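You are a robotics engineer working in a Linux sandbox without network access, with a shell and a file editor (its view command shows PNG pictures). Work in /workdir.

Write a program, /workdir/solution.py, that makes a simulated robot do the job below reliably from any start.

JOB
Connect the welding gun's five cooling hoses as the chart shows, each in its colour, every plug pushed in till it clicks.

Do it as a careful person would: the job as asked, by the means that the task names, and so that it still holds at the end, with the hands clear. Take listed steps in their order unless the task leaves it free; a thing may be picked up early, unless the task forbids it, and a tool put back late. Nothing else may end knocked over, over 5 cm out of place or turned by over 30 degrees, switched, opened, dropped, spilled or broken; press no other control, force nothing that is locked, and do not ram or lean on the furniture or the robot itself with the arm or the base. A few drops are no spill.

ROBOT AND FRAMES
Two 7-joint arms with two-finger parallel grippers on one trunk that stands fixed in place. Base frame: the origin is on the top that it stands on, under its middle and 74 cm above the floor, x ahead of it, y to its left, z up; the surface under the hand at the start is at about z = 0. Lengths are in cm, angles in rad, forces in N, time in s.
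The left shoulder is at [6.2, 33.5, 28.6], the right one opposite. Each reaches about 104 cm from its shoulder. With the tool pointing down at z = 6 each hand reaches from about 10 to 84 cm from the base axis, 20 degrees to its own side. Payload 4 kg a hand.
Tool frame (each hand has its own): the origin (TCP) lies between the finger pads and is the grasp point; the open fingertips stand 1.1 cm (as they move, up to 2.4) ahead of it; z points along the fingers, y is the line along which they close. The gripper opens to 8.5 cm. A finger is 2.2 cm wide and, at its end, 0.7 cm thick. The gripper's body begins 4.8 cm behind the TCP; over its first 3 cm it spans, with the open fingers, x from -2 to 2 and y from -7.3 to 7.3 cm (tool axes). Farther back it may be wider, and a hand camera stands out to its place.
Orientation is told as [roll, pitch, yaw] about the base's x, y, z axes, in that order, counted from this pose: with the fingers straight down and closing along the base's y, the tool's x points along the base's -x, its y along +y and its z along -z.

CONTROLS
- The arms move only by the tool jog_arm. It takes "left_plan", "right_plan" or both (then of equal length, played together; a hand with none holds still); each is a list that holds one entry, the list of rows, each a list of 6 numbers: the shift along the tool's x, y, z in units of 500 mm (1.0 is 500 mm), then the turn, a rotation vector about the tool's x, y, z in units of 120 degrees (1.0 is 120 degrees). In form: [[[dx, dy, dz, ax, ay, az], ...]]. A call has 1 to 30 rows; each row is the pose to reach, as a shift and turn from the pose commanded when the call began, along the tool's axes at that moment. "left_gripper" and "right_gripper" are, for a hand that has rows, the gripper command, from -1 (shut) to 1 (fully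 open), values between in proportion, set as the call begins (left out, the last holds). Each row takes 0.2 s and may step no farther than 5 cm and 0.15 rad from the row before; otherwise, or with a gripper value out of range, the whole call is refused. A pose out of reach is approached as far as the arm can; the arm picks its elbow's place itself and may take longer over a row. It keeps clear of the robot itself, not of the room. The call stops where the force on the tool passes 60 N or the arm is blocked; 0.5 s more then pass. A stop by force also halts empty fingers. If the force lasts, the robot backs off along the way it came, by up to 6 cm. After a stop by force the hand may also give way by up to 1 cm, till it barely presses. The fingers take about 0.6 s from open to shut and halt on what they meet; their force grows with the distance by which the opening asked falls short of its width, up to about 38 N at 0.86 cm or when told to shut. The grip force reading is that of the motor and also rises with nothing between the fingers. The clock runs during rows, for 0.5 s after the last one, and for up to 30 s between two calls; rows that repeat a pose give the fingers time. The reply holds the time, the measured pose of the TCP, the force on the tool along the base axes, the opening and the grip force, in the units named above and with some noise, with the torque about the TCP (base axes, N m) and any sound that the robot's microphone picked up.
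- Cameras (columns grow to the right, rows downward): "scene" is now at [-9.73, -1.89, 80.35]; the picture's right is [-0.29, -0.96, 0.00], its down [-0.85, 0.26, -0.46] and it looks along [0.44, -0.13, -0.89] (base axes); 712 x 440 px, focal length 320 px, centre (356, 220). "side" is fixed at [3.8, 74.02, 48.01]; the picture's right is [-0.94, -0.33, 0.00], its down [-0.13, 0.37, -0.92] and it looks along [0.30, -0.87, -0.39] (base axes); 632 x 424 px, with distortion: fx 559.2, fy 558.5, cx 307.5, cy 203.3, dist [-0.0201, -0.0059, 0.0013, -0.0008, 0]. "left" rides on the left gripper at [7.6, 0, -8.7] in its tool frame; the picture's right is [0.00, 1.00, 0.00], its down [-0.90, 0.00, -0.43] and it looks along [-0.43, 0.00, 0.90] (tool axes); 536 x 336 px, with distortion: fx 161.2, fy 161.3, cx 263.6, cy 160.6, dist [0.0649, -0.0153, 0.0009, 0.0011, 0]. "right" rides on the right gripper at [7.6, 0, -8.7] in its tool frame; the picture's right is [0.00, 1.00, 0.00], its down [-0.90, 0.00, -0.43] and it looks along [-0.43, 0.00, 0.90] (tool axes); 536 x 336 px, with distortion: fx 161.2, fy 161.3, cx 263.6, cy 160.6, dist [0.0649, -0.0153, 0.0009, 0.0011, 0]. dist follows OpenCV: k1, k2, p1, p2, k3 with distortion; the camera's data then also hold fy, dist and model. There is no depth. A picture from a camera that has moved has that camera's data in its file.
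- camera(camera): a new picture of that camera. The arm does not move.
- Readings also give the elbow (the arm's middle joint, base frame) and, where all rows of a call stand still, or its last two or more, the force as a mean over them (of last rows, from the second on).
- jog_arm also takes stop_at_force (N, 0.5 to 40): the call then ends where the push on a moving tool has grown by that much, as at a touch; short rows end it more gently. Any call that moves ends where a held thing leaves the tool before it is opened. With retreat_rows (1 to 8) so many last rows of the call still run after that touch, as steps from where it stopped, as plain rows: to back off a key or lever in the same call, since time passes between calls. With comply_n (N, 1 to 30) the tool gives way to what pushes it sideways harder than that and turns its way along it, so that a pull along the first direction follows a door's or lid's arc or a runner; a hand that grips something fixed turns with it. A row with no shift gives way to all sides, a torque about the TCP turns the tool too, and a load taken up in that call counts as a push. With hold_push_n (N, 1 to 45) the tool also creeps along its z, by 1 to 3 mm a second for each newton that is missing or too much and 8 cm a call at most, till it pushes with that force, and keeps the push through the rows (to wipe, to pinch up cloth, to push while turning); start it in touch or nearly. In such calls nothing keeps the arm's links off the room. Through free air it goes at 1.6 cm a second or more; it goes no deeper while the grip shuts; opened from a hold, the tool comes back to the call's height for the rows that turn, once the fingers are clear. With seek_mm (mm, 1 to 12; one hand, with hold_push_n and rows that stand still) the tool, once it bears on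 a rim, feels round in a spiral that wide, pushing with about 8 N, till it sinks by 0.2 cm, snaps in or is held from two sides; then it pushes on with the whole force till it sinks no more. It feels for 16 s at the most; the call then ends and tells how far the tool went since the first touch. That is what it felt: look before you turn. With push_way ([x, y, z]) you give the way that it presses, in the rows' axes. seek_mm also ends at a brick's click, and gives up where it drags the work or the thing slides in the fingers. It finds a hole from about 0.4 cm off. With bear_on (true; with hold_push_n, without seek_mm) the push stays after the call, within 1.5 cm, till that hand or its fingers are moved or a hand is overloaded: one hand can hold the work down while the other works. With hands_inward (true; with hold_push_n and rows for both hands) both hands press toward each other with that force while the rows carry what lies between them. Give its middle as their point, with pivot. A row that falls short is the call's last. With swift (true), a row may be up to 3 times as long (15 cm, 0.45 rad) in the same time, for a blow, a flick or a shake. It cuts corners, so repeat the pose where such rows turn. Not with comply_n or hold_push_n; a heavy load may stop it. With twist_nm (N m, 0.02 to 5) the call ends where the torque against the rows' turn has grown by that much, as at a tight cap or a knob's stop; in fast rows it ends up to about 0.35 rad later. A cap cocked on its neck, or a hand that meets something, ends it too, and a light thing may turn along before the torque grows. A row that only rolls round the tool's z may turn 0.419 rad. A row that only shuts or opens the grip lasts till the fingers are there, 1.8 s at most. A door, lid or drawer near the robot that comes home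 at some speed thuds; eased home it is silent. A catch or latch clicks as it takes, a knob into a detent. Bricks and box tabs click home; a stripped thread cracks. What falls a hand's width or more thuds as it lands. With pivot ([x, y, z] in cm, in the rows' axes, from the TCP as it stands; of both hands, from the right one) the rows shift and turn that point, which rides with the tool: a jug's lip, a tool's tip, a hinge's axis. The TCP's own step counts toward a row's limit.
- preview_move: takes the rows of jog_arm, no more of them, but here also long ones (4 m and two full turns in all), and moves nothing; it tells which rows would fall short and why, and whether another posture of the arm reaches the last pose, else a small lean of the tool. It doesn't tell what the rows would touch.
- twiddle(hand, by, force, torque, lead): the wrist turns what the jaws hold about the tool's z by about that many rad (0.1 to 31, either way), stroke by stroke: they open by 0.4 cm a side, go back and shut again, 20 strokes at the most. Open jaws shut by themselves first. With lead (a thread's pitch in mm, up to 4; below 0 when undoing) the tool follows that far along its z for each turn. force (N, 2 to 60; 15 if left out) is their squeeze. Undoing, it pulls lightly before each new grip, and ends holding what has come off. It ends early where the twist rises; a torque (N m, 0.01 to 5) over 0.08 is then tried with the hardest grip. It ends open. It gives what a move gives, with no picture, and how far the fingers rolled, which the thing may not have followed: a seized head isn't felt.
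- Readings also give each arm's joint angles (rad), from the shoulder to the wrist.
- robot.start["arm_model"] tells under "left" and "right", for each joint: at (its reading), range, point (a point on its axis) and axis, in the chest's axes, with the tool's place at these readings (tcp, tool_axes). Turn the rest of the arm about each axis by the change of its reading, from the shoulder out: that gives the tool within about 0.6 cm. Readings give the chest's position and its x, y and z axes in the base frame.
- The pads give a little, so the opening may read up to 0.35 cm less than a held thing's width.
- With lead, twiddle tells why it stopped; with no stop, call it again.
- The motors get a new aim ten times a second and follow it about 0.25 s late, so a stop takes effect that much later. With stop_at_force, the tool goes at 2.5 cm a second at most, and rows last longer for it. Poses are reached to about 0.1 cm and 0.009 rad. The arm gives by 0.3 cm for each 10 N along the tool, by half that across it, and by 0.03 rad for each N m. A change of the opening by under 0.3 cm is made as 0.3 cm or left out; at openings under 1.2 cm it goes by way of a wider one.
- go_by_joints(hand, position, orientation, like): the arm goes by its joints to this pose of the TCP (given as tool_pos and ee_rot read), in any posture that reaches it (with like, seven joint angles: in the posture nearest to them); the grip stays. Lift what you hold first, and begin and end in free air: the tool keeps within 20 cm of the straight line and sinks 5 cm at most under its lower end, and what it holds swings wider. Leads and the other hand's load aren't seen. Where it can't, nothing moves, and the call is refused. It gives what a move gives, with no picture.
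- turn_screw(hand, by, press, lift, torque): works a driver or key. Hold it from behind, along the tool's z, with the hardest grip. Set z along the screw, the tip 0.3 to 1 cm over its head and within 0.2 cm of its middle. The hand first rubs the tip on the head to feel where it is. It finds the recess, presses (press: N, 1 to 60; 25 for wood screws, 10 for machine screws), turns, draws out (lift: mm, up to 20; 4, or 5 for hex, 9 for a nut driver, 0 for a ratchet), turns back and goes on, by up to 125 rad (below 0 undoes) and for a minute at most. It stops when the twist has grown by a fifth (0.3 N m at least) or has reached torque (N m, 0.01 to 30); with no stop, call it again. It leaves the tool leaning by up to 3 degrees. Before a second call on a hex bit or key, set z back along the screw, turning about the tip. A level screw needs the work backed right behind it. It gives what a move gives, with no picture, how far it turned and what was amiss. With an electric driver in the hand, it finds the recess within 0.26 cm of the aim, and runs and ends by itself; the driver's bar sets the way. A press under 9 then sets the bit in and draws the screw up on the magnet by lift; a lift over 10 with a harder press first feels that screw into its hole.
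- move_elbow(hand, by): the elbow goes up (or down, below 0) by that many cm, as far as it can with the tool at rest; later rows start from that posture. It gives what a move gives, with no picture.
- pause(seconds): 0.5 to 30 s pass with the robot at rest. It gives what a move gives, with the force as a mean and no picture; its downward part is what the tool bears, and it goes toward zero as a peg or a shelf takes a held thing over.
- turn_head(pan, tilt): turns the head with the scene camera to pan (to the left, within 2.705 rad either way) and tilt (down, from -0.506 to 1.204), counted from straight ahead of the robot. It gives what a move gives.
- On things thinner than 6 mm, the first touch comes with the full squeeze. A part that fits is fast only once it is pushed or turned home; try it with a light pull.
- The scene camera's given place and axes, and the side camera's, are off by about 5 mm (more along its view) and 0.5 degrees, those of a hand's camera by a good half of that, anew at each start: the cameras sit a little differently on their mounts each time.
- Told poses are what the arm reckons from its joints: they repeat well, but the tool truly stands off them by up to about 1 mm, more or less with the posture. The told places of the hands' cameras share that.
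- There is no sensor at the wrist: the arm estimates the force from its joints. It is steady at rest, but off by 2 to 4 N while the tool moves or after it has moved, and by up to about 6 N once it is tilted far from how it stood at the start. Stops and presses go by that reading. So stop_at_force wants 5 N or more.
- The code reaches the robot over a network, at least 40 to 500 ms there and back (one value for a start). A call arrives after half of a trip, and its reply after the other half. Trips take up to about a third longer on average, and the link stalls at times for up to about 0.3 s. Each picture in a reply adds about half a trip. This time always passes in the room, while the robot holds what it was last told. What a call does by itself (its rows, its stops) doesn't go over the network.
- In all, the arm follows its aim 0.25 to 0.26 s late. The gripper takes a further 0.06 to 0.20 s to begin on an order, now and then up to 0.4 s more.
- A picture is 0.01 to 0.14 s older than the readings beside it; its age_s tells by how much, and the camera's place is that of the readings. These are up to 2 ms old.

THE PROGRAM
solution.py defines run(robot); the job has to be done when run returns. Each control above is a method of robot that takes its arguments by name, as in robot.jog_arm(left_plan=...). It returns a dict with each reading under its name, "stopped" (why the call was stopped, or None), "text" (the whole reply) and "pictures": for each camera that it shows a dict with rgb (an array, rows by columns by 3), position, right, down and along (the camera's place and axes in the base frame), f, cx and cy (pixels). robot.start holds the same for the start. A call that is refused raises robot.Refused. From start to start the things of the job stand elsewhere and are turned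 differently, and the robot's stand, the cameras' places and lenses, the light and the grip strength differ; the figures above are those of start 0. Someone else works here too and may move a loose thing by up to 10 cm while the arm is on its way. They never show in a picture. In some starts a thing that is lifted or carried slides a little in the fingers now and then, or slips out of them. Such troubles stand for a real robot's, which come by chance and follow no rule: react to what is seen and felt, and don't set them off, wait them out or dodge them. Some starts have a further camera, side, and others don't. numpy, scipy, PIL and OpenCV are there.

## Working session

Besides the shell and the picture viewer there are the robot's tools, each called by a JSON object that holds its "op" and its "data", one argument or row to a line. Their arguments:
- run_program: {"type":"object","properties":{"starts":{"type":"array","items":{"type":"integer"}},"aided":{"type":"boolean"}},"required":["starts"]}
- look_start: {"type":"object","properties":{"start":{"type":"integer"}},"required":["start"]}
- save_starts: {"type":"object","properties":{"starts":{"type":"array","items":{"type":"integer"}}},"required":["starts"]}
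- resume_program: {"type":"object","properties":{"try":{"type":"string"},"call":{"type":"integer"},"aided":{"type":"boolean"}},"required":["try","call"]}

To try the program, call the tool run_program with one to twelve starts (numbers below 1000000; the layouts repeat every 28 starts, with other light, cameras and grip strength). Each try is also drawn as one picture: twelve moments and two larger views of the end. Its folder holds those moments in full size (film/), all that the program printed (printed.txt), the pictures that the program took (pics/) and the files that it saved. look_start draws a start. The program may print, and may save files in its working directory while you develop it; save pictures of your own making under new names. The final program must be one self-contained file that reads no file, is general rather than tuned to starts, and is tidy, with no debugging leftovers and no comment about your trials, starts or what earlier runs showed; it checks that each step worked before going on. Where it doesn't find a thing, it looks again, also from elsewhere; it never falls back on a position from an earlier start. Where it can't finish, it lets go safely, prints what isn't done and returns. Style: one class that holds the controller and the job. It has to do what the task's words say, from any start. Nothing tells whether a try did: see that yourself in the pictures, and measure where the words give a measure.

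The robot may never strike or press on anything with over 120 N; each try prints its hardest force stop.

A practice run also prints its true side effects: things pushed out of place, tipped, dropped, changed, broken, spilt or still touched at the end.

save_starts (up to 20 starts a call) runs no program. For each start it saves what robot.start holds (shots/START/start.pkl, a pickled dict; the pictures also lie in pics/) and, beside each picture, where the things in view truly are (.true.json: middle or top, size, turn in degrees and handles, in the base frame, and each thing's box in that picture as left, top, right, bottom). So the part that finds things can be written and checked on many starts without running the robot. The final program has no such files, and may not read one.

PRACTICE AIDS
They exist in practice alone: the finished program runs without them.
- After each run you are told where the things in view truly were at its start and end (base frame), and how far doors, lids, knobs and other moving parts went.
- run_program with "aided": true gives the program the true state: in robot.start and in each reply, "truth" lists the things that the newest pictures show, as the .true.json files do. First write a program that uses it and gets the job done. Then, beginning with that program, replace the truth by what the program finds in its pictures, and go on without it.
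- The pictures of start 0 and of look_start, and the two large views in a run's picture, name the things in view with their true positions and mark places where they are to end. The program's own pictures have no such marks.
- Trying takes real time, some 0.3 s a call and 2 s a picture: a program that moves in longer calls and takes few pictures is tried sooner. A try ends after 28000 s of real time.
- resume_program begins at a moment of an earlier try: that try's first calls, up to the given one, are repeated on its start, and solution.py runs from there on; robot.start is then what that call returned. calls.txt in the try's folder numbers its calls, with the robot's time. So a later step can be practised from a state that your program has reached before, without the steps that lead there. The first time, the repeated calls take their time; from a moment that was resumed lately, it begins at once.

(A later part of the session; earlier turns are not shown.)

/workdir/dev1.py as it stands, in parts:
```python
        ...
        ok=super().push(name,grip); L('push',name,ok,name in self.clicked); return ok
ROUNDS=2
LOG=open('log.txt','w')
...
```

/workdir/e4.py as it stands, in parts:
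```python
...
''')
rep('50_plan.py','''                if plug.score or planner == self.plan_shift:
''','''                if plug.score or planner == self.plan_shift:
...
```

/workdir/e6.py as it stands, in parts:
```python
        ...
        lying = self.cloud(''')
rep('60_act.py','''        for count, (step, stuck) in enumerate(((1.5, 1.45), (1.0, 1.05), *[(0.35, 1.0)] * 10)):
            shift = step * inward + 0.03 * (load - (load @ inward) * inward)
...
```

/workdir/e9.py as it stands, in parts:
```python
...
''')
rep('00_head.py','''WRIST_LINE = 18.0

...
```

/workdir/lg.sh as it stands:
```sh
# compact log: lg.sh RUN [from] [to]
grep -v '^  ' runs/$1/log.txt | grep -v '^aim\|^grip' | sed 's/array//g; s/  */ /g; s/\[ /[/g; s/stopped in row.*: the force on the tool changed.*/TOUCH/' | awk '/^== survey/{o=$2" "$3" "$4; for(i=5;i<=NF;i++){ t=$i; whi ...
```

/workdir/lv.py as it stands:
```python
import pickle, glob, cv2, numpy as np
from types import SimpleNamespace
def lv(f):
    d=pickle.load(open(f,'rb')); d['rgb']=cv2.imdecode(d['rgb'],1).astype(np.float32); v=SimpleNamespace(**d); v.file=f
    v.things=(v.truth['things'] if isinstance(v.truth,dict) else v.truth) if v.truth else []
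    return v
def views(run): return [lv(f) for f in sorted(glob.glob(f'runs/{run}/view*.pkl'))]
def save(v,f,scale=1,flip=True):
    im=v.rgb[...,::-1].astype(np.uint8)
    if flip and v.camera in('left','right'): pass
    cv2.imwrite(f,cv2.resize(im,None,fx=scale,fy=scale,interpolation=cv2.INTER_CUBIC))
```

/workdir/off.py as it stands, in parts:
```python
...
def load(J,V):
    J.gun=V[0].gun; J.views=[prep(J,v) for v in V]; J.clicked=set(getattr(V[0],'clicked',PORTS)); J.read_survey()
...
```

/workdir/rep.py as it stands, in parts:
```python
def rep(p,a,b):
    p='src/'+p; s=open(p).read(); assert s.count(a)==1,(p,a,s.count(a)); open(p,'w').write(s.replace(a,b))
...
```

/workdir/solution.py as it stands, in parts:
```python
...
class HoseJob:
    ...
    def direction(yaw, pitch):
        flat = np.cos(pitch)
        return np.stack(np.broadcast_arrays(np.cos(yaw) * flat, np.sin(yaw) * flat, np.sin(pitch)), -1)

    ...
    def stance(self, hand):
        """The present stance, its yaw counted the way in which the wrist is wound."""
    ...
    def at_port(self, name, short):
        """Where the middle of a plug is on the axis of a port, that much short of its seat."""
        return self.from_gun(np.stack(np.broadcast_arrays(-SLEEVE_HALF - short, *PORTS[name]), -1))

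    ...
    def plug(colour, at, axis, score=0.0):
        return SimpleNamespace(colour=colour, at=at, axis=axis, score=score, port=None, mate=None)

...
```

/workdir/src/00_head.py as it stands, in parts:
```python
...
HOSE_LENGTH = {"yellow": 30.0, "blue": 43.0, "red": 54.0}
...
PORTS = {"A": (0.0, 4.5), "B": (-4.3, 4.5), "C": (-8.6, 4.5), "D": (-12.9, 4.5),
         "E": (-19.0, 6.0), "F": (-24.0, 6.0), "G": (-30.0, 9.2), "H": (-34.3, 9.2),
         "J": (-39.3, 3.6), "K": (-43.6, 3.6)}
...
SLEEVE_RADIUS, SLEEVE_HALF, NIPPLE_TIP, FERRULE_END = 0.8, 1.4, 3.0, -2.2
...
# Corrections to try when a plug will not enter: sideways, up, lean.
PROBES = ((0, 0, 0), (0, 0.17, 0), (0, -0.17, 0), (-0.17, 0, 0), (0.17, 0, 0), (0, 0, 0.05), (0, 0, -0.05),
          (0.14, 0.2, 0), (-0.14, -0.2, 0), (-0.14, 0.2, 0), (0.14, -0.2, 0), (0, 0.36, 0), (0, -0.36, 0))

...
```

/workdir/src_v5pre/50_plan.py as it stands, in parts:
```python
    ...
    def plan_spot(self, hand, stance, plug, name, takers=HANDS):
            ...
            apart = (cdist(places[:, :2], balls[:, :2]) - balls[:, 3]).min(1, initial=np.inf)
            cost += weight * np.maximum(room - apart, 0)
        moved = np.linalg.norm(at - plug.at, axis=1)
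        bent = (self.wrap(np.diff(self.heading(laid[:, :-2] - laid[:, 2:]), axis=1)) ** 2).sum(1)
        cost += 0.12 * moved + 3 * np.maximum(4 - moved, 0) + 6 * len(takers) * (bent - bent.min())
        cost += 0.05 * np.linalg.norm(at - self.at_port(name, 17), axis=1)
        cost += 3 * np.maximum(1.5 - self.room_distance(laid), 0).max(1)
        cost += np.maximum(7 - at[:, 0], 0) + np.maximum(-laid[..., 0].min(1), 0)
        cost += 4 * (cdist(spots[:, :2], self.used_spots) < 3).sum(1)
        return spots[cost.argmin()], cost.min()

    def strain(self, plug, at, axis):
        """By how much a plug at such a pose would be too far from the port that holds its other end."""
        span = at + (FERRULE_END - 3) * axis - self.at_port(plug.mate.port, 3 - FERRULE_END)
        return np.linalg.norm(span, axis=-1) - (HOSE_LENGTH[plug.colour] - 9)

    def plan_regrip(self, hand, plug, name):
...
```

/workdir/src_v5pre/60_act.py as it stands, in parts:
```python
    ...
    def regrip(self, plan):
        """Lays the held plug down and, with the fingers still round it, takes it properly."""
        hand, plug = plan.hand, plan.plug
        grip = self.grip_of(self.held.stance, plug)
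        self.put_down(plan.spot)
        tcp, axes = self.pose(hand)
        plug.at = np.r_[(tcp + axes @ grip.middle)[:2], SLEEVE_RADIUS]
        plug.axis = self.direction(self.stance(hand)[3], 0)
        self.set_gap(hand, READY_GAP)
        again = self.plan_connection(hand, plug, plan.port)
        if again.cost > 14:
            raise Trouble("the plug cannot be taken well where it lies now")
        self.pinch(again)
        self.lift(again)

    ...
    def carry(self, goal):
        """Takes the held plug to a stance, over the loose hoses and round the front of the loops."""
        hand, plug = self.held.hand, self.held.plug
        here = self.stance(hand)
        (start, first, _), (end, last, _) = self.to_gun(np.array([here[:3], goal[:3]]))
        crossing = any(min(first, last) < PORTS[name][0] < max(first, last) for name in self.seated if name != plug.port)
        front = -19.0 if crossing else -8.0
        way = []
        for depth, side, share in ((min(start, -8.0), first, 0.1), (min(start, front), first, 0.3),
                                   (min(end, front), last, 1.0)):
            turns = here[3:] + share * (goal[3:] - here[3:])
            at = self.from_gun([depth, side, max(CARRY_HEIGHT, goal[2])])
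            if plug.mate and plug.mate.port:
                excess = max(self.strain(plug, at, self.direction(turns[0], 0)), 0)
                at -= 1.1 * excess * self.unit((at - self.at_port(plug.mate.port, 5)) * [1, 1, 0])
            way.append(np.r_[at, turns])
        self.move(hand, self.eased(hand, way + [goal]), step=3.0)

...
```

```bash
cd /workdir; cat > e10.py <<'E'
from rep import *
rep('60_act.py','''        plug.axis = self.direction(self.stance(hand)[3], 0)
''','''        plug.axis = self.direction(self.stance(hand)[3], 0)
        moved = plug.at + FERRULE_END * plug.axis - plug.course[0]
        plug.course = plug.course + np.outer(np.linspace(1, 0, len(plug.course)), moved)
''')
rep('50_plan.py','''        cost += 4 * (cdist(spots[:, :2], self.used_spots) < 3).sum(1)
''','''        cost += 4 * (cdist(spots[:, :2], self.used_spots) < 3).sum(1) + 0.7 * self.strain(plug, at, axis)
''')
rep('50_plan.py','''        span = at + (FERRULE_END - 3) * axis - self.at_port(plug.mate.port, 3 - FERRULE_END)
        return np.linalg.norm(span, axis=-1) - (HOSE_LENGTH[plug.colour] - 9)
''','''        if not plug.mate or not plug.mate.port:
            return 0
        span = at + (FERRULE_END - 3) * axis - self.at_port(plug.mate.port, 3 - FERRULE_END)
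        return np.maximum(np.linalg.norm(span, axis=-1) - (HOSE_LENGTH[plug.colour] - 9), 0)
''')
rep('60_act.py','''            if plug.mate and plug.mate.port:
                excess = max(self.strain(plug, at, self.direction(turns[0], 0)), 0)
''','''            if excess := self.strain(plug, at, self.direction(turns[0], 0)):
''')
rep('00_head.py','''(0, 0, 0.05), (0, 0, -0.05),
          (0.14, 0.2, 0), (-0.14, -0.2, 0), (-0.14, 0.2, 0), (0.14, -0.2, 0), (0, 0.36, 0), (0, -0.36, 0))''','''(0, 0, 0.06), (0, 0, -0.06),
          (0.14, 0.2, 0), (-0.14, -0.2, 0), (-0.14, 0.2, 0), (0.14, -0.2, 0), (0, 0, 0.12), (0, 0, -0.12),
          (0, 0.36, 0), (0, -0.36, 0))''')
E
python e10.py; sed -i 's/^ROUNDS=2/ROUNDS=35/' dev1.py; cat src/*.py dev1.py > solution.py; python t_rep.py 014_start30:11 2>&1 | tail -3; rm -f log.txt
```

```text
start30 11 5 1 A B K r0.93 C D E J F G | regrip H right [ 0.4  -1.25 -0.32  0.  ] 2.4 1.6 2.9
```

{"op": "run_program", "data": {
  "starts": [61,63,59,58,65,69,68,67,66,60,57,62],
  "aided": true
}}

```text
start 61: the program ran to its end; ended at 1213 s after 698 calls; force stops 0; side effects: none; picture: runs/016_start61/film.png
truly, at the start (base frame, cm): blue cooling hose middle [17.9, -15.1, 0.6]; blue hose plug middle [19.0, 8.7, 0.9], turned -2.0 degrees; blue hose plug middle [19.5, -38.9, 0.9], turned -173.0 degrees; blue cooling hose middle [36.4, -25.6, 0.4]; blue hose plug middle [35.6, -1.7, 0.8], turned -179.0 degrees; blue hose plug middle [38.2, -49.4, 0.8], turned 6.0 degrees; yellow cooling hose middle [27.5, -8.0, 0.5]; yellow hose plug middle [27.4, 9.4, 0.8], turned -179.0 degrees; yellow hose plug middle [25.4, -25.2, 0.8], turned -8.0 degrees; red cooling hose middle [17.7, -11.8, 0.6]; red hose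 plug middle [16.5, 17.5, 0.9], turned 89.0 degrees; red hose plug middle [17.0, -41.1, 0.8], turned 170.0 degrees; red cooling hose middle [30.1, -17.6, 0.4]; red hose plug middle [33.4, 11.6, 0.8], turned -6.0 degrees; red hose plug middle [25.6, -46.7, 0.8], turned -8.0 degrees
truly, at the end (base frame, cm): blue cooling hose middle [25.2, -5.4, 3.4]; blue hose plug middle [37.5, -0.1, 4.5], turned -91.0 degrees; blue hose plug middle [37.5, -10.5, 6.0], turned -89.0 degrees; blue cooling hose middle [26.6, -17.7, 2.1]; blue hose plug middle [37.5, -4.4, 4.5], turned 91.0 degrees; blue hose plug middle [37.5, -30.8, 3.6], turned 89.0 degrees; yellow cooling hose middle [28.0, -18.3, 6.9]; yellow hose plug middle [37.5, -15.5, 6.0], turned 90.0 degrees; yellow hose plug middle [37.5, -21.5, 9.2], turned 91.0 degrees; red cooling hose middle [24.7, -8.8, 4.2]; red hose plug middle [37.5, 8.5, 4.5], turned 91.0 degrees; red hose plug middle [37.5, -25.8, 9.2], turned 90.0 degrees; red cooling hose middle [25.7, -15.5, 1.9]; red hose plug middle [37.5, 4.2, 4.5], turned -96.0 degrees; red hose plug middle [37.5, -35.1, 3.6], turned -84.0 degrees; wiper caddy middle [31.5, 34.0, 3.0], turned -90.0 degrees
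Port F: the plug has slid too far in the fingers.
All five hoses are connected and have clicked.

start 63: the program ran to its end; ended at 1249 s after 664 calls; force stops 0; side effects: none; picture: runs/016_start63/film.png
truly, at the start (base frame, cm): blue cooling hose middle [16.2, -27.9, 0.7]; blue hose plug middle [3.8, -7.9, 0.8], turned -141.0 degrees; blue hose plug middle [23.1, -50.6, 0.8], turned 7.0 degrees; blue cooling hose middle [39.5, -16.4, 0.4]; blue hose plug middle [39.5, 7.5, 0.8], turned 179.0 degrees; blue hose plug middle [40.6, -40.3, 0.8], turned 5.0 degrees; yellow cooling hose middle [36.1, -14.4, 0.5]; yellow hose plug middle [35.2, 2.9, 0.8], turned 172.0 degrees; yellow hose plug middle [36.3, -31.9, 0.8], turned 174.0 degrees; red cooling hose middle [14.2, -22.5, 0.4]; red hose plug middle [14.2, 6.9, 0.8], turned -1.0 degrees; red hose plug middle [14.2, -52.0, 0.8], turned 0.0 degrees; red cooling hose middle [30.8, -26.1, 0.4]; red hose plug middle [24.5, 2.6, 0.8], turned 15.0 degrees; red hose plug middle [36.1, -55.1, 0.8], turned 13.0 degrees
truly, at the end (base frame, cm): blue cooling hose middle [30.2, -15.3, 3.2]; blue hose plug middle [42.5, -10.1, 4.5], turned 89.0 degrees; blue hose plug middle [42.5, -20.5, 6.0], turned 90.0 degrees; blue cooling hose middle [31.6, -27.6, 2.1]; blue hose plug middle [42.5, -14.4, 4.5], turned 94.0 degrees; blue hose plug middle [42.5, -40.8, 3.6], turned 89.0 degrees; yellow cooling hose middle [33.0, -28.4, 6.8]; yellow hose plug middle [42.5, -25.5, 6.0], turned 90.0 degrees; yellow hose plug middle [42.5, -31.5, 9.2], turned 89.0 degrees; red cooling hose middle [29.7, -18.7, 4.5]; red hose plug middle [42.5, -1.5, 4.5], turned 103.0 degrees; red hose plug middle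 [42.5, -35.8, 9.2], turned 88.0 degrees; red cooling hose middle [30.7, -25.4, 1.8]; red hose plug middle [42.5, -5.8, 4.5], turned 105.0 degrees; red hose plug middle [42.5, -45.1, 3.6], turned 81.0 degrees; wiper caddy middle [36.5, 24.0, 3.0], turned -90.0 degrees
All five hoses are connected and have clicked.

start 59: the program ran to its end; ended at 930 s after 556 calls; force stops 0; side effects: none; picture: runs/016_start59/film.png
truly, at the start (base frame, cm): blue cooling hose middle [25.6, -15.6, 0.4]; blue hose plug middle [28.6, 8.2, 0.8], turned 172.0 degrees; blue hose plug middle [23.7, -39.4, 0.8], turned -3.0 degrees; blue cooling hose middle [36.9, -0.5, 0.4]; blue hose plug middle [38.6, 23.3, 0.8], turned 174.0 degrees; blue hose plug middle [36.3, -24.4, 0.8], turned 1.0 degrees; yellow cooling hose middle [42.8, -4.3, 0.5]; yellow hose plug middle [43.3, 13.1, 0.8], turned 167.0 degrees; yellow hose plug middle [41.8, -21.7, 0.8], turned 169.0 degrees; red cooling hose middle [22.3, -1.0, 0.4]; red hose plug middle [20.7, 28.3, 0.8], turned 6.0 degrees; red hose plug middle [22.9, -30.4, 0.8], turned 3.0 degrees; red cooling hose middle [34.2, -6.9, 0.4]; red hose plug middle [32.2, 22.4, 0.8], turned 7.0 degrees; red hose plug middle [35.3, -36.3, 0.8], turned 4.0 degrees; wiper caddy middle [41.5, 44.0, 3.0], turned -90.0 degrees
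truly, at the end (base frame, cm): blue cooling hose middle [35.2, 4.6, 3.1]; blue hose plug middle [47.5, 9.9, 4.5], turned 101.0 degrees; blue hose plug middle [47.5, -0.5, 6.0], turned 90.0 degrees; blue cooling hose middle [36.6, -7.6, 2.3]; blue hose plug middle [47.5, 5.6, 4.5], turned -103.0 degrees; blue hose plug middle [47.5, -20.8, 3.6], turned 89.0 degrees; yellow cooling hose middle [38.0, -8.4, 6.8]; yellow hose plug middle [47.5, -5.5, 6.0], turned 89.0 degrees; yellow hose plug middle [47.5, -11.5, 9.2], turned -88.0 degrees; red cooling hose middle [34.7, 1.1, 4.4]; red hose plug middle [47.5, 18.5, 4.5], turned 89.0 degrees; red hose plug middle [47.5, -15.8, 9.2], turned 61.0 degrees; red cooling hose middle [35.7, -5.4, 1.9]; red hose plug middle [47.5, 14.2, 4.5], turned -100.0 degrees; red hose plug middle [47.5, -25.0, 3.6], turned 87.0 degrees; wiper caddy middle [41.5, 44.0, 3.0], turned -90.0 degrees
All five hoses are connected and have clicked.

start 58: the program ran to its end; ended at 1364 s after 724 calls; force stops 0; side effects: none; picture: runs/016_start58/film.png
truly, at the start (base frame, cm): blue cooling hose middle [20.2, -25.9, 0.7]; blue hose plug middle [27.1, -3.1, 1.5], turned 159.0 degrees; blue hose plug middle [16.3, -49.4, 0.8], turned -8.0 degrees; blue cooling hose middle [39.2, -19.6, 0.4]; blue hose plug middle [38.7, 4.3, 0.8], turned -177.0 degrees; blue hose plug middle [40.9, -43.5, 0.8], turned 3.0 degrees; yellow cooling hose middle [37.4, -19.1, 1.0]; yellow hose plug middle [32.1, -2.6, 0.8], turned -160.0 degrees; yellow hose plug middle [39.5, -36.2, 0.9], turned 8.0 degrees; red cooling hose middle [25.6, -22.0, 0.4]; red hose plug middle [19.0, 6.5, 0.8], turned 15.0 degrees; red hose plug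 middle [30.8, -51.0, 0.8], turned 12.0 degrees; red cooling hose middle [31.7, -22.2, 0.4]; red hose plug middle [26.1, 6.7, 0.8], turned 12.0 degrees; red hose plug middle [36.6, -51.3, 0.8], turned 11.0 degrees
truly, at the end (base frame, cm): blue cooling hose middle [30.2, -10.4, 3.0]; blue hose plug middle [42.5, -5.1, 4.5], turned 97.0 degrees; blue hose plug middle [42.5, -15.5, 6.0], turned 89.0 degrees; blue cooling hose middle [31.5, -22.6, 2.5]; blue hose plug middle [42.5, -9.4, 4.5], turned -93.0 degrees; blue hose plug middle [42.5, -35.8, 3.6], turned -90.0 degrees; yellow cooling hose middle [33.0, -23.6, 7.1]; yellow hose plug middle [42.5, -20.5, 6.0], turned 89.0 degrees; yellow hose plug middle [42.5, -26.5, 9.2], turned 90.0 degrees; red cooling hose middle [29.7, -13.9, 4.4]; red hose plug middle [42.5, 3.5, 4.5], turned 103.0 degrees; red hose plug middle [42.5, -30.8, 9.2], turned 89.0 degrees; red cooling hose middle [30.9, -20.4, 1.8]; red hose plug middle [42.5, -0.8, 4.5], turned 115.0 degrees; red hose plug middle [42.5, -40.1, 3.6], turned 83.0 degrees; wiper caddy middle [36.5, 29.0, 3.0], turned -90.0 degrees
Port G: something is in the way of the fingers.
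Port H: the plug has slid too far in the fingers.
All five hoses are connected and have clicked.

start 65: the program ran to its end; ended at 1261 s after 725 calls; force stops 0; side effects: none; picture: runs/016_start65/film.png
truly, at the start (base frame, cm): blue cooling hose middle [31.6, -1.7, 0.7]; blue hose plug middle [37.1, 21.6, 0.8], turned 173.0 degrees; blue hose plug middle [23.4, -24.1, 0.8], turned -29.0 degrees; blue cooling hose middle [37.6, -10.5, 1.0]; blue hose plug middle [31.9, 12.4, 0.9], turned -160.0 degrees; blue hose plug middle [35.9, -33.8, 0.8], turned -14.0 degrees; yellow cooling hose middle [41.4, -3.6, 0.5]; yellow hose plug middle [42.2, 13.8, 0.8], turned -5.0 degrees; yellow hose plug middle [40.3, -21.0, 0.8], turned 179.0 degrees; red cooling hose middle [27.5, -20.0, 0.9]; red hose plug middle [19.7, 8.4, 0.8], turned 20.0 degrees; red hose plug middle [34.1, -48.6, 0.9], turned 171.0 degrees; red cooling hose middle [31.9, -7.0, 0.6]; red hose plug middle [29.4, 21.7, 0.8], turned 8.0 degrees; red hose plug middle [26.3, -35.2, 0.9], turned 87.0 degrees
truly, at the end (base frame, cm): blue cooling hose middle [35.4, 0.5, 3.0]; blue hose plug middle [47.5, 4.9, 4.5], turned -91.0 degrees; blue hose plug middle [47.5, -5.5, 6.0], turned -90.0 degrees; blue cooling hose middle [36.6, -12.2, 2.0]; blue hose plug middle [47.5, 0.6, 4.5], turned 98.0 degrees; blue hose plug middle [47.5, -25.8, 3.6], turned 78.0 degrees; yellow cooling hose middle [38.0, -13.6, 6.9]; yellow hose plug middle [47.5, -10.5, 6.0], turned -96.0 degrees; yellow hose plug middle [47.5, -16.5, 9.2], turned 90.0 degrees; red cooling hose middle [36.2, -5.7, 4.2]; red hose plug middle [47.5, 13.5, 4.5], turned 94.0 degrees; red hose plug middle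 [47.5, -20.8, 9.2], turned -90.0 degrees; red cooling hose middle [35.7, -10.1, 2.4]; red hose plug middle [47.3, 9.2, 4.5], turned -110.0 degrees; red hose plug middle [47.5, -30.1, 3.6], turned 88.0 degrees; wiper caddy middle [41.5, 39.0, 3.0], turned -90.0 degrees
Port K: something is in the way of the fingers.
All five hoses are connected and have clicked.

start 69: the program ran to its end; ended at 1361 s after 760 calls; force stops 0; side effects: none; picture: runs/016_start69/film.png
truly, at the start (base frame, cm): blue cooling hose middle [36.2, -23.6, 1.0]; blue hose plug middle [28.9, -1.0, 0.8], turned -166.0 degrees; blue hose plug middle [46.3, -45.1, 1.0], turned 58.0 degrees; blue cooling hose middle [29.0, -9.8, 1.1]; blue hose plug middle [39.9, 10.6, 0.8], turned 161.0 degrees; blue hose plug middle [10.9, -24.2, 0.8], turned -62.0 degrees; yellow cooling hose middle [45.9, -20.3, 0.5]; yellow hose plug middle [46.6, -2.9, 0.8], turned -1.0 degrees; yellow hose plug middle [43.5, -37.5, 0.8], turned 167.0 degrees; red cooling hose middle [25.3, -13.7, 0.4]; red hose plug middle [21.8, 15.5, 0.8], turned 10.0 degrees; red hose plug middle [27.8, -43.0, 0.8], turned 7.0 degrees; red cooling hose middle [42.2, -12.7, 0.4]; red hose plug middle [46.2, 16.4, 0.8], turned 169.0 degrees; red hose plug middle [34.4, -40.8, 0.8], turned 156.0 degrees; wiper caddy middle [41.5, 39.0, 3.0], turned -90.0 degrees
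truly, at the end (base frame, cm): blue cooling hose middle [36.5, -11.6, 2.2]; blue hose plug middle [47.4, 0.6, 4.5], turned -124.0 degrees; blue hose plug middle [47.5, -25.8, 3.6], turned 88.0 degrees; blue cooling hose middle [36.7, -4.4, 3.8]; blue hose plug middle [47.5, 4.9, 4.5], turned 88.0 degrees; blue hose plug middle [47.5, -5.5, 6.0], turned 90.0 degrees; yellow cooling hose middle [38.1, -13.7, 6.1]; yellow hose plug middle [47.5, -10.4, 6.0], turned 90.0 degrees; yellow hose plug middle [47.5, -16.5, 9.2], turned -89.0 degrees; red cooling hose middle [34.8, -4.0, 4.1]; red hose plug middle [47.5, 13.5, 4.5], turned 102.0 degrees; red hose plug middle [47.5, -20.8, 9.2], turned 89.0 degrees; red cooling hose middle [35.5, -10.7, 2.2]; red hose plug middle [47.5, 9.2, 4.5], turned 91.0 degrees; red hose plug middle [47.4, -30.0, 3.6], turned 79.0 degrees; wiper caddy middle [41.5, 39.0, 3.0], turned -90.0 degrees
Port F: something is in the way of the fingers.
Port F: the fingers do not hold what they should.
Port G: the plug has slid too far in the fingers.
Port B: something is in the way of the fingers.
Port B: something is in the way of the fingers.
Port B: something is in the way of the fingers.
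All five hoses are connected and have clicked.

start 68: the program ran to its end; ended at 1046 s after 618 calls; force stops 0; side effects: none; picture: runs/016_start68/film.png
truly, at the start (base frame, cm): blue cooling hose middle [24.0, -13.4, 0.4]; blue hose plug middle [18.9, 10.0, 0.8], turned -169.0 degrees; blue hose plug middle [30.2, -36.5, 0.8], turned 17.0 degrees; blue cooling hose middle [31.7, -5.8, 0.4]; blue hose plug middle [29.5, 18.0, 0.8], turned -176.0 degrees; blue hose plug middle [34.9, -29.5, 0.8], turned 10.0 degrees; yellow cooling hose middle [36.7, -5.3, 0.5]; yellow hose plug middle [36.2, 12.1, 0.8], turned 170.0 degrees; yellow hose plug middle [36.6, -22.7, 0.8], turned 173.0 degrees; red cooling hose middle [14.1, -18.1, 0.4]; red hose plug middle [12.8, 11.3, 0.8], turned 5.0 degrees; red hose plug middle [14.3, -47.5, 0.8], turned 3.0 degrees; red cooling hose middle [18.2, -8.3, 0.4]; red hose plug middle [17.5, 21.1, 0.8], turned 4.0 degrees; red hose plug middle [17.8, -37.7, 0.8], turned 1.0 degrees
truly, at the end (base frame, cm): blue cooling hose middle [25.1, -0.3, 3.5]; blue hose plug middle [37.5, 4.9, 4.5], turned 98.0 degrees; blue hose plug middle [37.5, -5.5, 6.0], turned 89.0 degrees; blue cooling hose middle [26.6, -12.5, 2.1]; blue hose plug middle [37.5, 0.6, 4.5], turned 98.0 degrees; blue hose plug middle [37.5, -25.8, 3.6], turned 89.0 degrees; yellow cooling hose middle [28.0, -13.6, 6.7]; yellow hose plug middle [37.5, -10.5, 6.0], turned -92.0 degrees; yellow hose plug middle [37.5, -16.5, 9.2], turned -65.0 degrees; red cooling hose middle [25.0, -4.0, 3.7]; red hose plug middle [37.5, 13.5, 4.5], turned -136.0 degrees; red hose plug middle [37.5, -20.8, 9.2], turned 90.0 degrees; red cooling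 hose middle [25.8, -10.4, 2.3]; red hose plug middle [37.5, 9.2, 4.5], turned 103.0 degrees; red hose plug middle [37.5, -30.1, 3.6], turned 88.0 degrees; wiper caddy middle [31.5, 39.0, 3.0], turned -90.0 degrees
Port G: the plug has slid too far in the fingers.
All five hoses are connected and have clicked.

start 67: the program ran to its end; ended at 1363 s after 786 calls; force stops 0; side effects: none; picture: runs/016_start67/film.png
truly, at the start (base frame, cm): blue cooling hose middle [22.3, -9.3, 0.4]; blue hose plug middle [21.6, 14.6, 0.8], turned -180.0 degrees; blue hose plug middle [24.1, -33.1, 0.8], turned 6.0 degrees; blue cooling hose middle [34.9, -25.0, 0.4]; blue hose plug middle [39.2, -1.5, 0.8], turned -4.0 degrees; blue hose plug middle [30.2, -48.5, 0.8], turned -13.0 degrees; yellow cooling hose middle [42.6, -3.3, 0.5]; yellow hose plug middle [41.9, 14.1, 0.8], turned 5.0 degrees; yellow hose plug middle [41.5, -20.6, 0.8], turned 174.0 degrees; red cooling hose middle [16.1, -23.0, 0.4]; red hose plug middle [14.4, 6.4, 0.8], turned 6.0 degrees; red hose plug middle [16.8, -52.4, 0.8], turned 4.0 degrees; red cooling hose middle [26.8, -13.2, 0.4]; red hose plug middle [27.4, 16.2, 0.8], turned 2.0 degrees; red hose plug middle [25.3, -42.5, 0.8], turned -1.0 degrees
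truly, at the end (base frame, cm): blue cooling hose middle [30.2, -5.4, 3.0]; blue hose plug middle [42.5, -0.1, 4.5], turned 101.0 degrees; blue hose plug middle [42.5, -10.5, 6.0], turned 90.0 degrees; blue cooling hose middle [31.5, -17.6, 2.4]; blue hose plug middle [42.5, -4.4, 4.5], turned -91.0 degrees; blue hose plug middle [42.5, -30.8, 3.6], turned 89.0 degrees; yellow cooling hose middle [33.0, -18.7, 7.4]; yellow hose plug middle [42.5, -15.5, 6.0], turned 89.0 degrees; yellow hose plug middle [42.5, -21.5, 9.2], turned 91.0 degrees; red cooling hose middle [29.7, -8.8, 4.5]; red hose plug middle [42.5, 8.5, 4.5], turned 92.0 degrees; red hose plug middle [42.5, -25.8, 9.2], turned 90.0 degrees; red cooling hose middle [31.0, -15.5, 1.8]; red hose plug middle [42.5, 4.2, 4.5], turned 103.0 degrees; red hose plug middle [42.5, -35.1, 3.6], turned -89.0 degrees; wiper caddy middle [36.5, 34.0, 3.0], turned -90.0 degrees
All five hoses are connected and have clicked.

start 66: the program ran to its end; ended at 1803 s after 833 calls; force stops 1, the hardest at 81 N; side effects: none; picture: runs/016_start66/film.png
truly, at the start (base frame, cm): blue cooling hose middle [19.1, -13.0, 0.4]; blue hose plug middle [18.5, 10.9, 0.8], turned -175.0 degrees; blue hose plug middle [20.1, -36.9, 0.8], turned 1.0 degrees; blue cooling hose middle [25.8, -14.1, 0.4]; blue hose plug middle [24.9, 9.8, 0.8], turned -179.0 degrees; blue hose plug middle [27.7, -37.9, 0.8], turned 7.0 degrees; yellow cooling hose middle [37.1, -11.6, 0.5]; yellow hose plug middle [36.8, 5.8, 0.8], turned 169.0 degrees; yellow hose plug middle [36.7, -29.0, 0.8], turned 172.0 degrees; red cooling hose middle [14.8, -15.7, 0.4]; red hose plug middle [10.8, 13.4, 0.8], turned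 8.0 degrees; red hose plug middle [18.2, -45.0, 0.8], turned 8.0 degrees; red cooling hose middle [31.9, -10.9, 0.4]; red hose plug middle [30.7, 18.4, 0.8], turned 5.0 degrees; red hose plug middle [32.0, -40.3, 0.8], turned 2.0 degrees
truly, at the end (base frame, cm): blue cooling hose middle [25.2, -5.4, 3.0]; blue hose plug middle [37.5, -0.1, 4.5], turned 96.0 degrees; blue hose plug middle [37.5, -10.5, 6.0], turned 90.0 degrees; blue cooling hose middle [26.5, -17.6, 2.4]; blue hose plug middle [37.5, -4.4, 4.5], turned 122.0 degrees; blue hose plug middle [37.5, -30.8, 3.6], turned 90.0 degrees; yellow cooling hose middle [37.1, -11.7, 0.5]; yellow hose plug middle [37.1, 5.8, 0.8], turned -2.0 degrees; yellow hose plug middle [36.8, -29.1, 0.8], turned -179.0 degrees; red cooling hose middle [24.6, -8.9, 4.4]; red hose plug middle [37.5, 8.5, 4.5], turned 158.0 degrees; red hose plug middle [37.3, -25.8, 9.1], turned 82.0 degrees; red cooling hose middle [26.0, -15.5, 1.8]; red hose plug middle [37.5, 4.2, 4.5], turned 120.0 degrees; red hose plug middle [37.5, -35.1, 3.6], turned -86.0 degrees; wiper caddy middle [31.5, 34.0, 3.0], turned -90.0 degrees
Port F: there is no room for the fingers.
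Port F: the fingers do not hold what they should.
Port E: the fingers do not hold what they should.
Port H: the right hand did not get through.
Port F: the plug is not where it was seen.
Port G: the left hand did not get through.
Port G: the left hand did not get through.
Not done: F-G

start 60: the program ran to its end; ended at 1172 s after 691 calls; force stops 0; side effects: none; picture: runs/016_start60/film.png
truly, at the start (base frame, cm): blue cooling hose middle [27.0, -16.0, 0.4]; blue hose plug middle [27.9, 7.9, 0.8], turned 177.0 degrees; blue hose plug middle [27.1, -39.9, 0.8], turned 2.0 degrees; blue cooling hose middle [34.7, -7.8, 0.4]; blue hose plug middle [36.1, 16.1, 0.8], turned 178.0 degrees; blue hose plug middle [34.3, -31.7, 0.8], turned 0.0 degrees; yellow cooling hose middle [39.0, -3.3, 0.9]; yellow hose plug middle [31.9, 12.6, 0.8], turned 24.0 degrees; yellow hose plug middle [47.3, -18.6, 0.8], turned -152.0 degrees; red cooling hose middle [21.8, -11.5, 0.4]; red hose plug middle [18.8, 17.7, 0.8], turned 9.0 degrees; red hose plug middle [23.8, -40.9, 0.8], turned 6.0 degrees; red cooling hose middle [41.6, -14.2, 0.4]; red hose plug middle [44.4, 15.1, 0.8], turned -7.0 degrees; red hose plug middle [38.5, -43.5, 0.8], turned -5.0 degrees
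truly, at the end (base frame, cm): blue cooling hose middle [36.6, -8.0, 3.7]; blue hose plug middle [47.5, -0.1, 4.5], turned 87.0 degrees; blue hose plug middle [47.5, -10.6, 6.0], turned 97.0 degrees; blue cooling hose middle [37.3, -15.8, 2.3]; blue hose plug middle [47.4, -4.4, 4.5], turned 101.0 degrees; blue hose plug middle [47.5, -30.8, 3.6], turned 20.0 degrees; yellow cooling hose middle [38.1, -18.6, 7.0]; yellow hose plug middle [47.5, -15.5, 6.0], turned -91.0 degrees; yellow hose plug middle [47.5, -21.5, 9.2], turned -89.0 degrees; red cooling hose middle [35.0, -8.9, 3.7]; red hose plug middle [47.5, 8.5, 4.5], turned 99.0 degrees; red hose plug middle [47.5, -25.8, 9.2], turned 87.0 degrees; red cooling hose middle [36.3, -14.1, 2.3]; red hose plug middle [47.5, 4.2, 4.5], turned 106.0 degrees; red hose plug middle [47.5, -35.1, 3.6], turned 87.0 degrees; wiper caddy middle [41.5, 34.0, 3.0], turned -90.0 degrees
Port G: the plug has slid too far in the fingers.
All five hoses are connected and have clicked.

start 57: the program ran to its end; ended at 1287 s after 718 calls; force stops 0; side effects: none; picture: runs/016_start57/film.png
truly, at the start (base frame, cm): blue cooling hose middle [30.4, -25.7, 0.4]; blue hose plug middle [26.0, -2.4, 0.8], turned -172.0 degrees; blue hose plug middle [39.6, -47.5, 0.8], turned 29.0 degrees; blue cooling hose middle [38.3, -28.8, 0.7]; blue hose plug middle [28.9, -6.8, 0.8], turned -155.0 degrees; blue hose plug middle [46.1, -51.4, 0.8], turned 14.0 degrees; yellow cooling hose middle [45.4, -12.5, 0.5]; yellow hose plug middle [44.0, 4.9, 0.8], turned 174.0 degrees; yellow hose plug middle [46.4, -29.8, 0.8], turned 176.0 degrees; red cooling hose middle [25.5, -16.7, 0.4]; red hose plug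 middle [22.9, 12.6, 0.8], turned 8.0 degrees; red hose plug middle [27.0, -46.0, 0.8], turned 4.0 degrees; red cooling hose middle [36.9, -17.3, 0.6]; red hose plug middle [41.0, 11.7, 0.8], turned -5.0 degrees; red hose plug middle [29.0, -45.5, 0.9], turned 97.0 degrees; wiper caddy middle [41.5, 34.0, 3.0], turned -90.0 degrees
truly, at the end (base frame, cm): blue cooling hose middle [35.2, -5.5, 3.1]; blue hose plug middle [47.5, -0.1, 4.5], turned 90.0 degrees; blue hose plug middle [47.5, -10.5, 6.0], turned 84.0 degrees; blue cooling hose middle [36.6, -17.6, 2.2]; blue hose plug middle [47.5, -4.4, 4.5], turned 94.0 degrees; blue hose plug middle [47.5, -30.8, 3.6], turned 89.0 degrees; yellow cooling hose middle [38.0, -18.6, 6.9]; yellow hose plug middle [47.5, -15.5, 6.0], turned -91.0 degrees; yellow hose plug middle [47.5, -21.5, 9.2], turned 91.0 degrees; red cooling hose middle [34.8, -8.9, 4.4]; red hose plug middle [47.5, 8.5, 4.5], turned 109.0 degrees; red hose plug middle [47.5, -25.8, 9.2], turned 88.0 degrees; red cooling hose middle [35.7, -15.4, 1.9]; red hose plug middle [47.5, 4.2, 4.5], turned 133.0 degrees; red hose plug middle [47.5, -35.0, 3.6], turned 89.0 degrees; wiper caddy middle [41.5, 34.0, 3.0], turned -90.0 degrees
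Port J: the plug has slid too far in the fingers.
All five hoses are connected and have clicked.

start 62: the program ran to its end; ended at 1080 s after 626 calls; force stops 0; side effects: none; picture: runs/016_start62/film.png
truly, at the start (base frame, cm): blue cooling hose middle [23.2, -1.0, 0.7]; blue hose plug middle [27.6, 22.4, 0.8], turned 165.0 degrees; blue hose plug middle [20.1, -24.5, 0.8], turned -10.0 degrees; blue cooling hose middle [35.8, -6.9, 0.4]; blue hose plug middle [34.3, 17.0, 0.8], turned -178.0 degrees; blue hose plug middle [38.3, -30.7, 0.8], turned 8.0 degrees; yellow cooling hose middle [41.4, 6.6, 0.5]; yellow hose plug middle [38.7, 23.8, 0.8], turned 178.0 degrees; yellow hose plug middle [43.5, -10.7, 0.8], turned 180.0 degrees; red cooling hose middle [21.6, -3.2, 1.1]; red hose plug middle [20.0, 26.1, 0.8], turned 7.0 degrees; red hose plug middle [22.9, -32.4, 0.8], turned 173.0 degrees; red cooling hose middle [31.7, -2.7, 0.4]; red hose plug middle [31.6, 26.7, 0.8], turned 4.0 degrees; red hose plug middle [30.7, -32.1, 0.8], turned 0.0 degrees
truly, at the end (base frame, cm): blue cooling hose middle [35.5, 4.9, 3.4]; blue hose plug middle [47.5, 9.9, 4.5], turned 90.0 degrees; blue hose plug middle [47.5, -0.5, 6.0], turned 91.0 degrees; blue cooling hose middle [36.5, -7.6, 2.5]; blue hose plug middle [47.5, 5.6, 4.5], turned 95.0 degrees; blue hose plug middle [47.5, -20.8, 3.6], turned -26.0 degrees; yellow cooling hose middle [38.0, -8.4, 6.7]; yellow hose plug middle [47.5, -5.5, 6.0], turned 89.0 degrees; yellow hose plug middle [47.5, -11.5, 9.2], turned -90.0 degrees; red cooling hose middle [35.5, 2.7, 4.2]; red hose plug middle [47.5, 18.5, 4.5], turned -89.0 degrees; red hose plug middle [47.5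, -15.8, 9.2], turned -90.0 degrees; red cooling hose middle [35.9, -5.5, 1.8]; red hose plug middle [47.5, 14.2, 4.5], turned 94.0 degrees; red hose plug middle [47.5, -25.1, 3.6], turned 86.0 degrees; wiper caddy middle [41.5, 44.0, 3.0], turned -90.0 degrees
Port B: something is in the way of the fingers.
Port E: the left hand did not get through.
All five hoses are connected and have clicked.
```

```bash
cd /workdir; cp -r src src_v5; W=170 sh lg.sh 016_start66 | grep -v '^regrip'; grep -n 'heard:' runs/016*/log.txt | grep -v 'heard: snap' | cut -c1-220
```

```text
FITGUN True [39.25 8.25 -0. ] [38.51 8.52 -0.01] [3, 5, 4, 6, 4, 3, 6, 4, 5, 2] [-0.13 0.41 0.06 0.01 0.17 0.39] [-0.56 0.48 -0.15 0.07 0.14 0.39]
survey0 t=93 view11
PLAN connectD right [-13.48 0.72 0.23] [1.64 0.12 0. ] cost 1.2 2.4 1.6 
push D True True
survey1 t=196 view25 D
PLAN connectJ left [-13.65 -45.28 0.38] [-1.19 0.26 0. ] cost 5.2 2.4 1.6 
push J True True
survey2 t=287 view39 D J
PLAN connectB left [-7.72 9.39 0.27] [1.59 0.14 0. ] cost 0.6 2.4 1.6 
push B True True
survey3 t=376 view53 B D J
PLAN connectK left [-5.54 -47.37 0.41] [-0.92 0.28 0. ] cost 6.0 2.4 1.6 
push K True True
survey4 t=469 view67 B K D J
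PLAN regripF right [-1.78 -2.66 1.15] [1.58 -0.31 -0.5 ] cost 17.3 2.4 1.6 ('spot', ([-10.49, -9.66, 1.17]), ([3.23, -0.3 , 0. ]))
TROUBLE there is no room for the fingers
survey5 t=529 view79 B K D J
PLAN regripF right [-1.79 -2.88 1.19] [1.59 -0.34 -0.5 ] cost 28.5 2.4 1.6 ('spot', ([-9.45, -8.69, 1.18]), ([3.09, -0.3 , 0. ]))
TROUBLE the fingers do not hold what they should
survey6 t=598 view91 B K D J
PLAN connectC right [-19.81 1.79 0.24] [1.66 0.13 0. ] cost 1.2 2.4 1.6 
push C True True
survey7 t=702 view105 B K C D J y0.67[-1.3,-2.2,1.0]!0.9
PLAN shiftE right [-19.85 -17.29 0.38] [0.99 -0.2 0. ] cost 13.7 2.4 0.76 ('spot', ([-17.96, -19.49, 0.56]), ([1.23, -0.2 , 0. ]))
survey8 t=773 view115 B K C D J y0.70[-1.1,-16.6,0.7]!13.4 !MISS y[-1.7,-37.2,0.8]
PLAN regripE right [-19.64 -44.61 1.26] [-1.56 0.5 -0.5 ] cost 12.9 2.05 1.6 ('spot', ([-10.32, -47.48, 1.5 ]), ([-1.86, 0.6 , 0. ]))
TROUBLE the fingers do not hold what they should
survey9 t=833 view127 B K C D J y0.74[-1.7,-30.8,0.8]!6.4 y0.74[-1.5,-28.5,0.7]!8.7 !MISS y[-1.4,-3.1,0.8]
PLAN shiftE right [-19.6 -36.93 0.72] [1.58 -0.6 0. ] cost 10.7 2.4 0.76 ('spot', ([-16.45, -37.69, 0.92]), ([1.72, -0.6 , 0. ]))
survey10 t=902 view137 B K C D J y0.75[-1.5,-27.5,0.7]!9.7 y0.73[-1.6,-29.5,0.7]!7.7 !MISS y[-1.4,-3.1,0.8]
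PLAN connectE left [-16.61 -44.81 0.24] [-1.45 0.11 0. ] cost 3.9 2.4 1.6 
push E True True
survey11 t=1001 view151 B K C D E J y0.74[-1.7,-30.3,0.7]!6.9 y0.74[-1.5,-28.3,0.7]!9.0 !MISS y[-1.4,-3.1,0.8]
PLAN connectA right [-27.48 4.35 0.24] [1.72 0.13 0. ] cost 1.9 2.4 1.6 
push A True True
survey12 t=1105 view165 A B K C D E J y0.72[-1.8,-36.0,1.9]!1.7 !MISS y[-1.4,-3.1,0.8]
PLAN regripH right [-22.94 -44.95 1.22] [-1.46 -0.37 -0.5 ] cost 12.7 2.4 1.6 ('spot', ([-8.25, -48.46, 1.26]), ([-1.91, -0.3 , 0. ]))
GLIDE FAILED right [30.17, -39.83, 3.16, -1.91, -0.31, -0.02] stopped in row 16 (right hand): the held thing left the tool; the commanded pose is now the measured one
TROUBLE the right hand did not get through
survey13 t=1171 view177 A B K C D E J
PLAN connectH right [-9.06 -47.8 0.52] [-1.17 -0.06 -0.08] cost 4.0 2.4 1.6 
push H True True
survey14 t=1262 view191 A B H K C D E J y0.71[-1.8,-36.0,1.9]!1.7 !MISS y[-1.4,-3.1,0.8]
survey15 t=1306 view191 A B H K C D E J y0.74[-1.7,-30.1,1.0]!7.1 y0.71[-1.6,-28.5,0.9]!8.8 !MISS y[-1.4,-3.1,0.8]
survey16 t=1356 view201 A B H K C D E J y0.73[-1.2,-25.8,0.7]!11.4 y0.72[-1.7,-30.4,0.8]!6.9 !MISS y[-1.4,-3.1,0.8]
survey17 t=1406 view211 A B H K C D E J y0.74[-1.4,-27.2,0.8]!10.1 y0.72[-1.7,-31.1,1.2]!6.1 !MISS y[-1.4,-3.1,0.8]
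PLAN regripF left [-1.61 -27.55 0.91] [1.21 0.17 -0.5 ] cost 41.9 2.05 1.6 ('spot', ([-7.92, -29.07, 1.04]), ([1.51, -0.28, 0. ]))
TROUBLE the plug is not where it was seen
survey18 t=1468 view233 A B H K C D E J y0.74[-1.9,-35.6,3.1]!2.8 !MISS y[-1.4,-3.1,0.8]
PLAN regripG left [-1.8 -37.79 1.16] [-1.56 0.32 0.5 ] cost 50.1 2.4 1.6 ('spot', ([-12.24, -27.42, 1.17]), ([-3.51, 0.3 , 0. ]))
GLIDE FAILED left [35.76, -28.58, 2.72, -1.63, 0.27, 0.5] stopped in row 4 (left hand): the held thing left the tool; the commanded pose is now the measured one
TROUBLE the left hand did not get through
survey19 t=1534 view245 A B H K C D E J y0.74[-1.9,-35.4,3.3]!3.1 !MISS y[-1.4,-3.1,0.8]
PLAN regripG left [-1.8 -36.33 1.18] [-1.56 0.34 0.5 ] cost 51.9 2.4 1.6 ('spot', ([-12.54, -26.58, 1.19]), ([-3.51, 0.3 , 0. ]))
GLIDE FAILED left [35.74, -27.09, 2.84, -1.59, 0.35, 0.5] stopped in row 4 (left hand): the force on the tool passed its limit at 81 N (the readings are from after the st
TROUBLE the left hand did not get through
survey20 t=1596 view257 A B H K C D E J
survey21 t=1640 view257 A B H K C D E J
survey22 t=1688 view267 A B H K C D E J y0.73[-1.6,-31.6,0.8]!5.6
survey23 t=1738 view277 A B H K C D E J
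survey24 t=1789 view287 A B H K C D E J y0.76[-1.7,-32.7,1.1]!4.5
runs/016_start58/log.txt:553:  1249.1 r n=8 st [32.79, -54.34, 19.22, -1.54, 0.22, -0.16] F [0.4, 1.5, -2.7] gap 2.39 q [0.4, 0.3, 1.0, 2.0, 0.0, 1.0, -0.9]  heard: thud stops so far: 3
```

View /workdir/runs/016_start66/film.png

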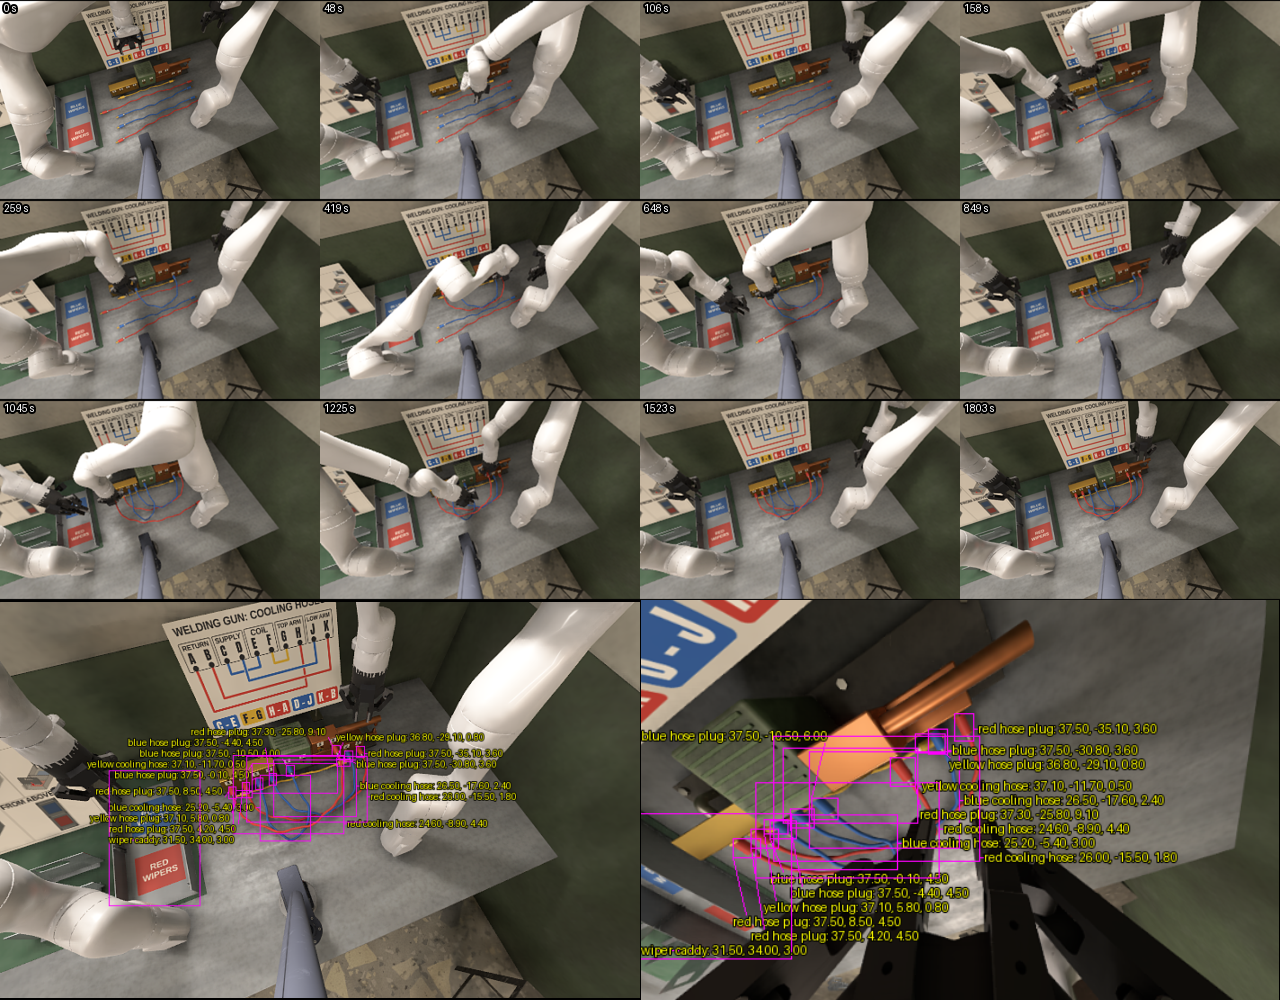

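```bash
cd /workdir; cat > t_seat.py <<'E'
from off import *
for run in sys.argv[1:]:
    S={}; out=[]
    for f in sorted(glob.glob(f'runs/{run}/view*.pkl')):
        d=pickle.load(open(f,'rb')); T=d['truth']; T=T['things'] if isinstance(T,dict) else T
        if d['gun'] is None or not d['tag'] or not T: continue
        g=np.round((d['gun'][:2]-3.5)/5)*5+3.5
        for t in T:
            if 'hose plug' in t['name']:
                c=np.array(t['centre'])-[*g,0]
                for n,(y,z) in PORTS.items():
                    if abs(c[1]-y)<0.4 and abs(c[2]-z)<0.4 and c[0]>-3.5:
                        s=-1-c[0]
                        if n not in S and s>0.06 or n in S and abs(S[n]-s)>0.04: out.append('%s %.2f(%s v%d %s)'%(n,s,d['tag'],d['n'],'c' if n in d['clicked'] else '-'))
                        S[n]=s
    print(run,*out,'| end',{n:round(s,2) for n,s in S.items() if abs(s)>0.04})
print(t)
E
python t_seat.py $(ls runs | grep '^016') 2>&1 | sed 's/np.float64//g'
```

```text
016_start57 K 0.50(survey7 v110 -) K 0.00(survey8 v123 c) H 0.60(survey12 v179 -) H 0.50(survey13 v192 -) H 0.00(survey14 v205 c) | end {}
016_start58 | end {}
016_start59 | end {}
016_start60 D 0.10(survey5 v82 c) | end {'D': (0.1)}
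016_start61 F 0.70(survey3 v54 -) F 0.50(survey4 v67 -) F 0.00(survey5 v80 c) | end {}
016_start62 | end {}
016_start63 D 0.50(survey4 v63 -) D 0.00(survey5 v76 c) | end {}
016_start65 B 0.20(survey7 v101 c) | end {'B': (0.2)}
016_start66 H 0.10(regripG v244 c) H 0.20(regripG v256 c) | end {'H': (0.2)}
016_start67 C 0.50(survey11 v149 -) C 0.00(survey12 v162 c) H 0.60(survey16 v214 -) H 0.00(survey17 v227 c) | end {}
016_start68 | end {}
016_start69 K 0.10(survey9 v130 c) D 0.10(regripB v174 c) | end {'D': (0.1), 'K': (0.1)}
{'name': 'wiper caddy', 'centre': [41.5, 39.0, 3.0], 'size': [18.6, 39.0, 5.5], 'yaw': -90.0, 'tilt': 0, 'foot_top_z': [0.2, 5.7]}
```

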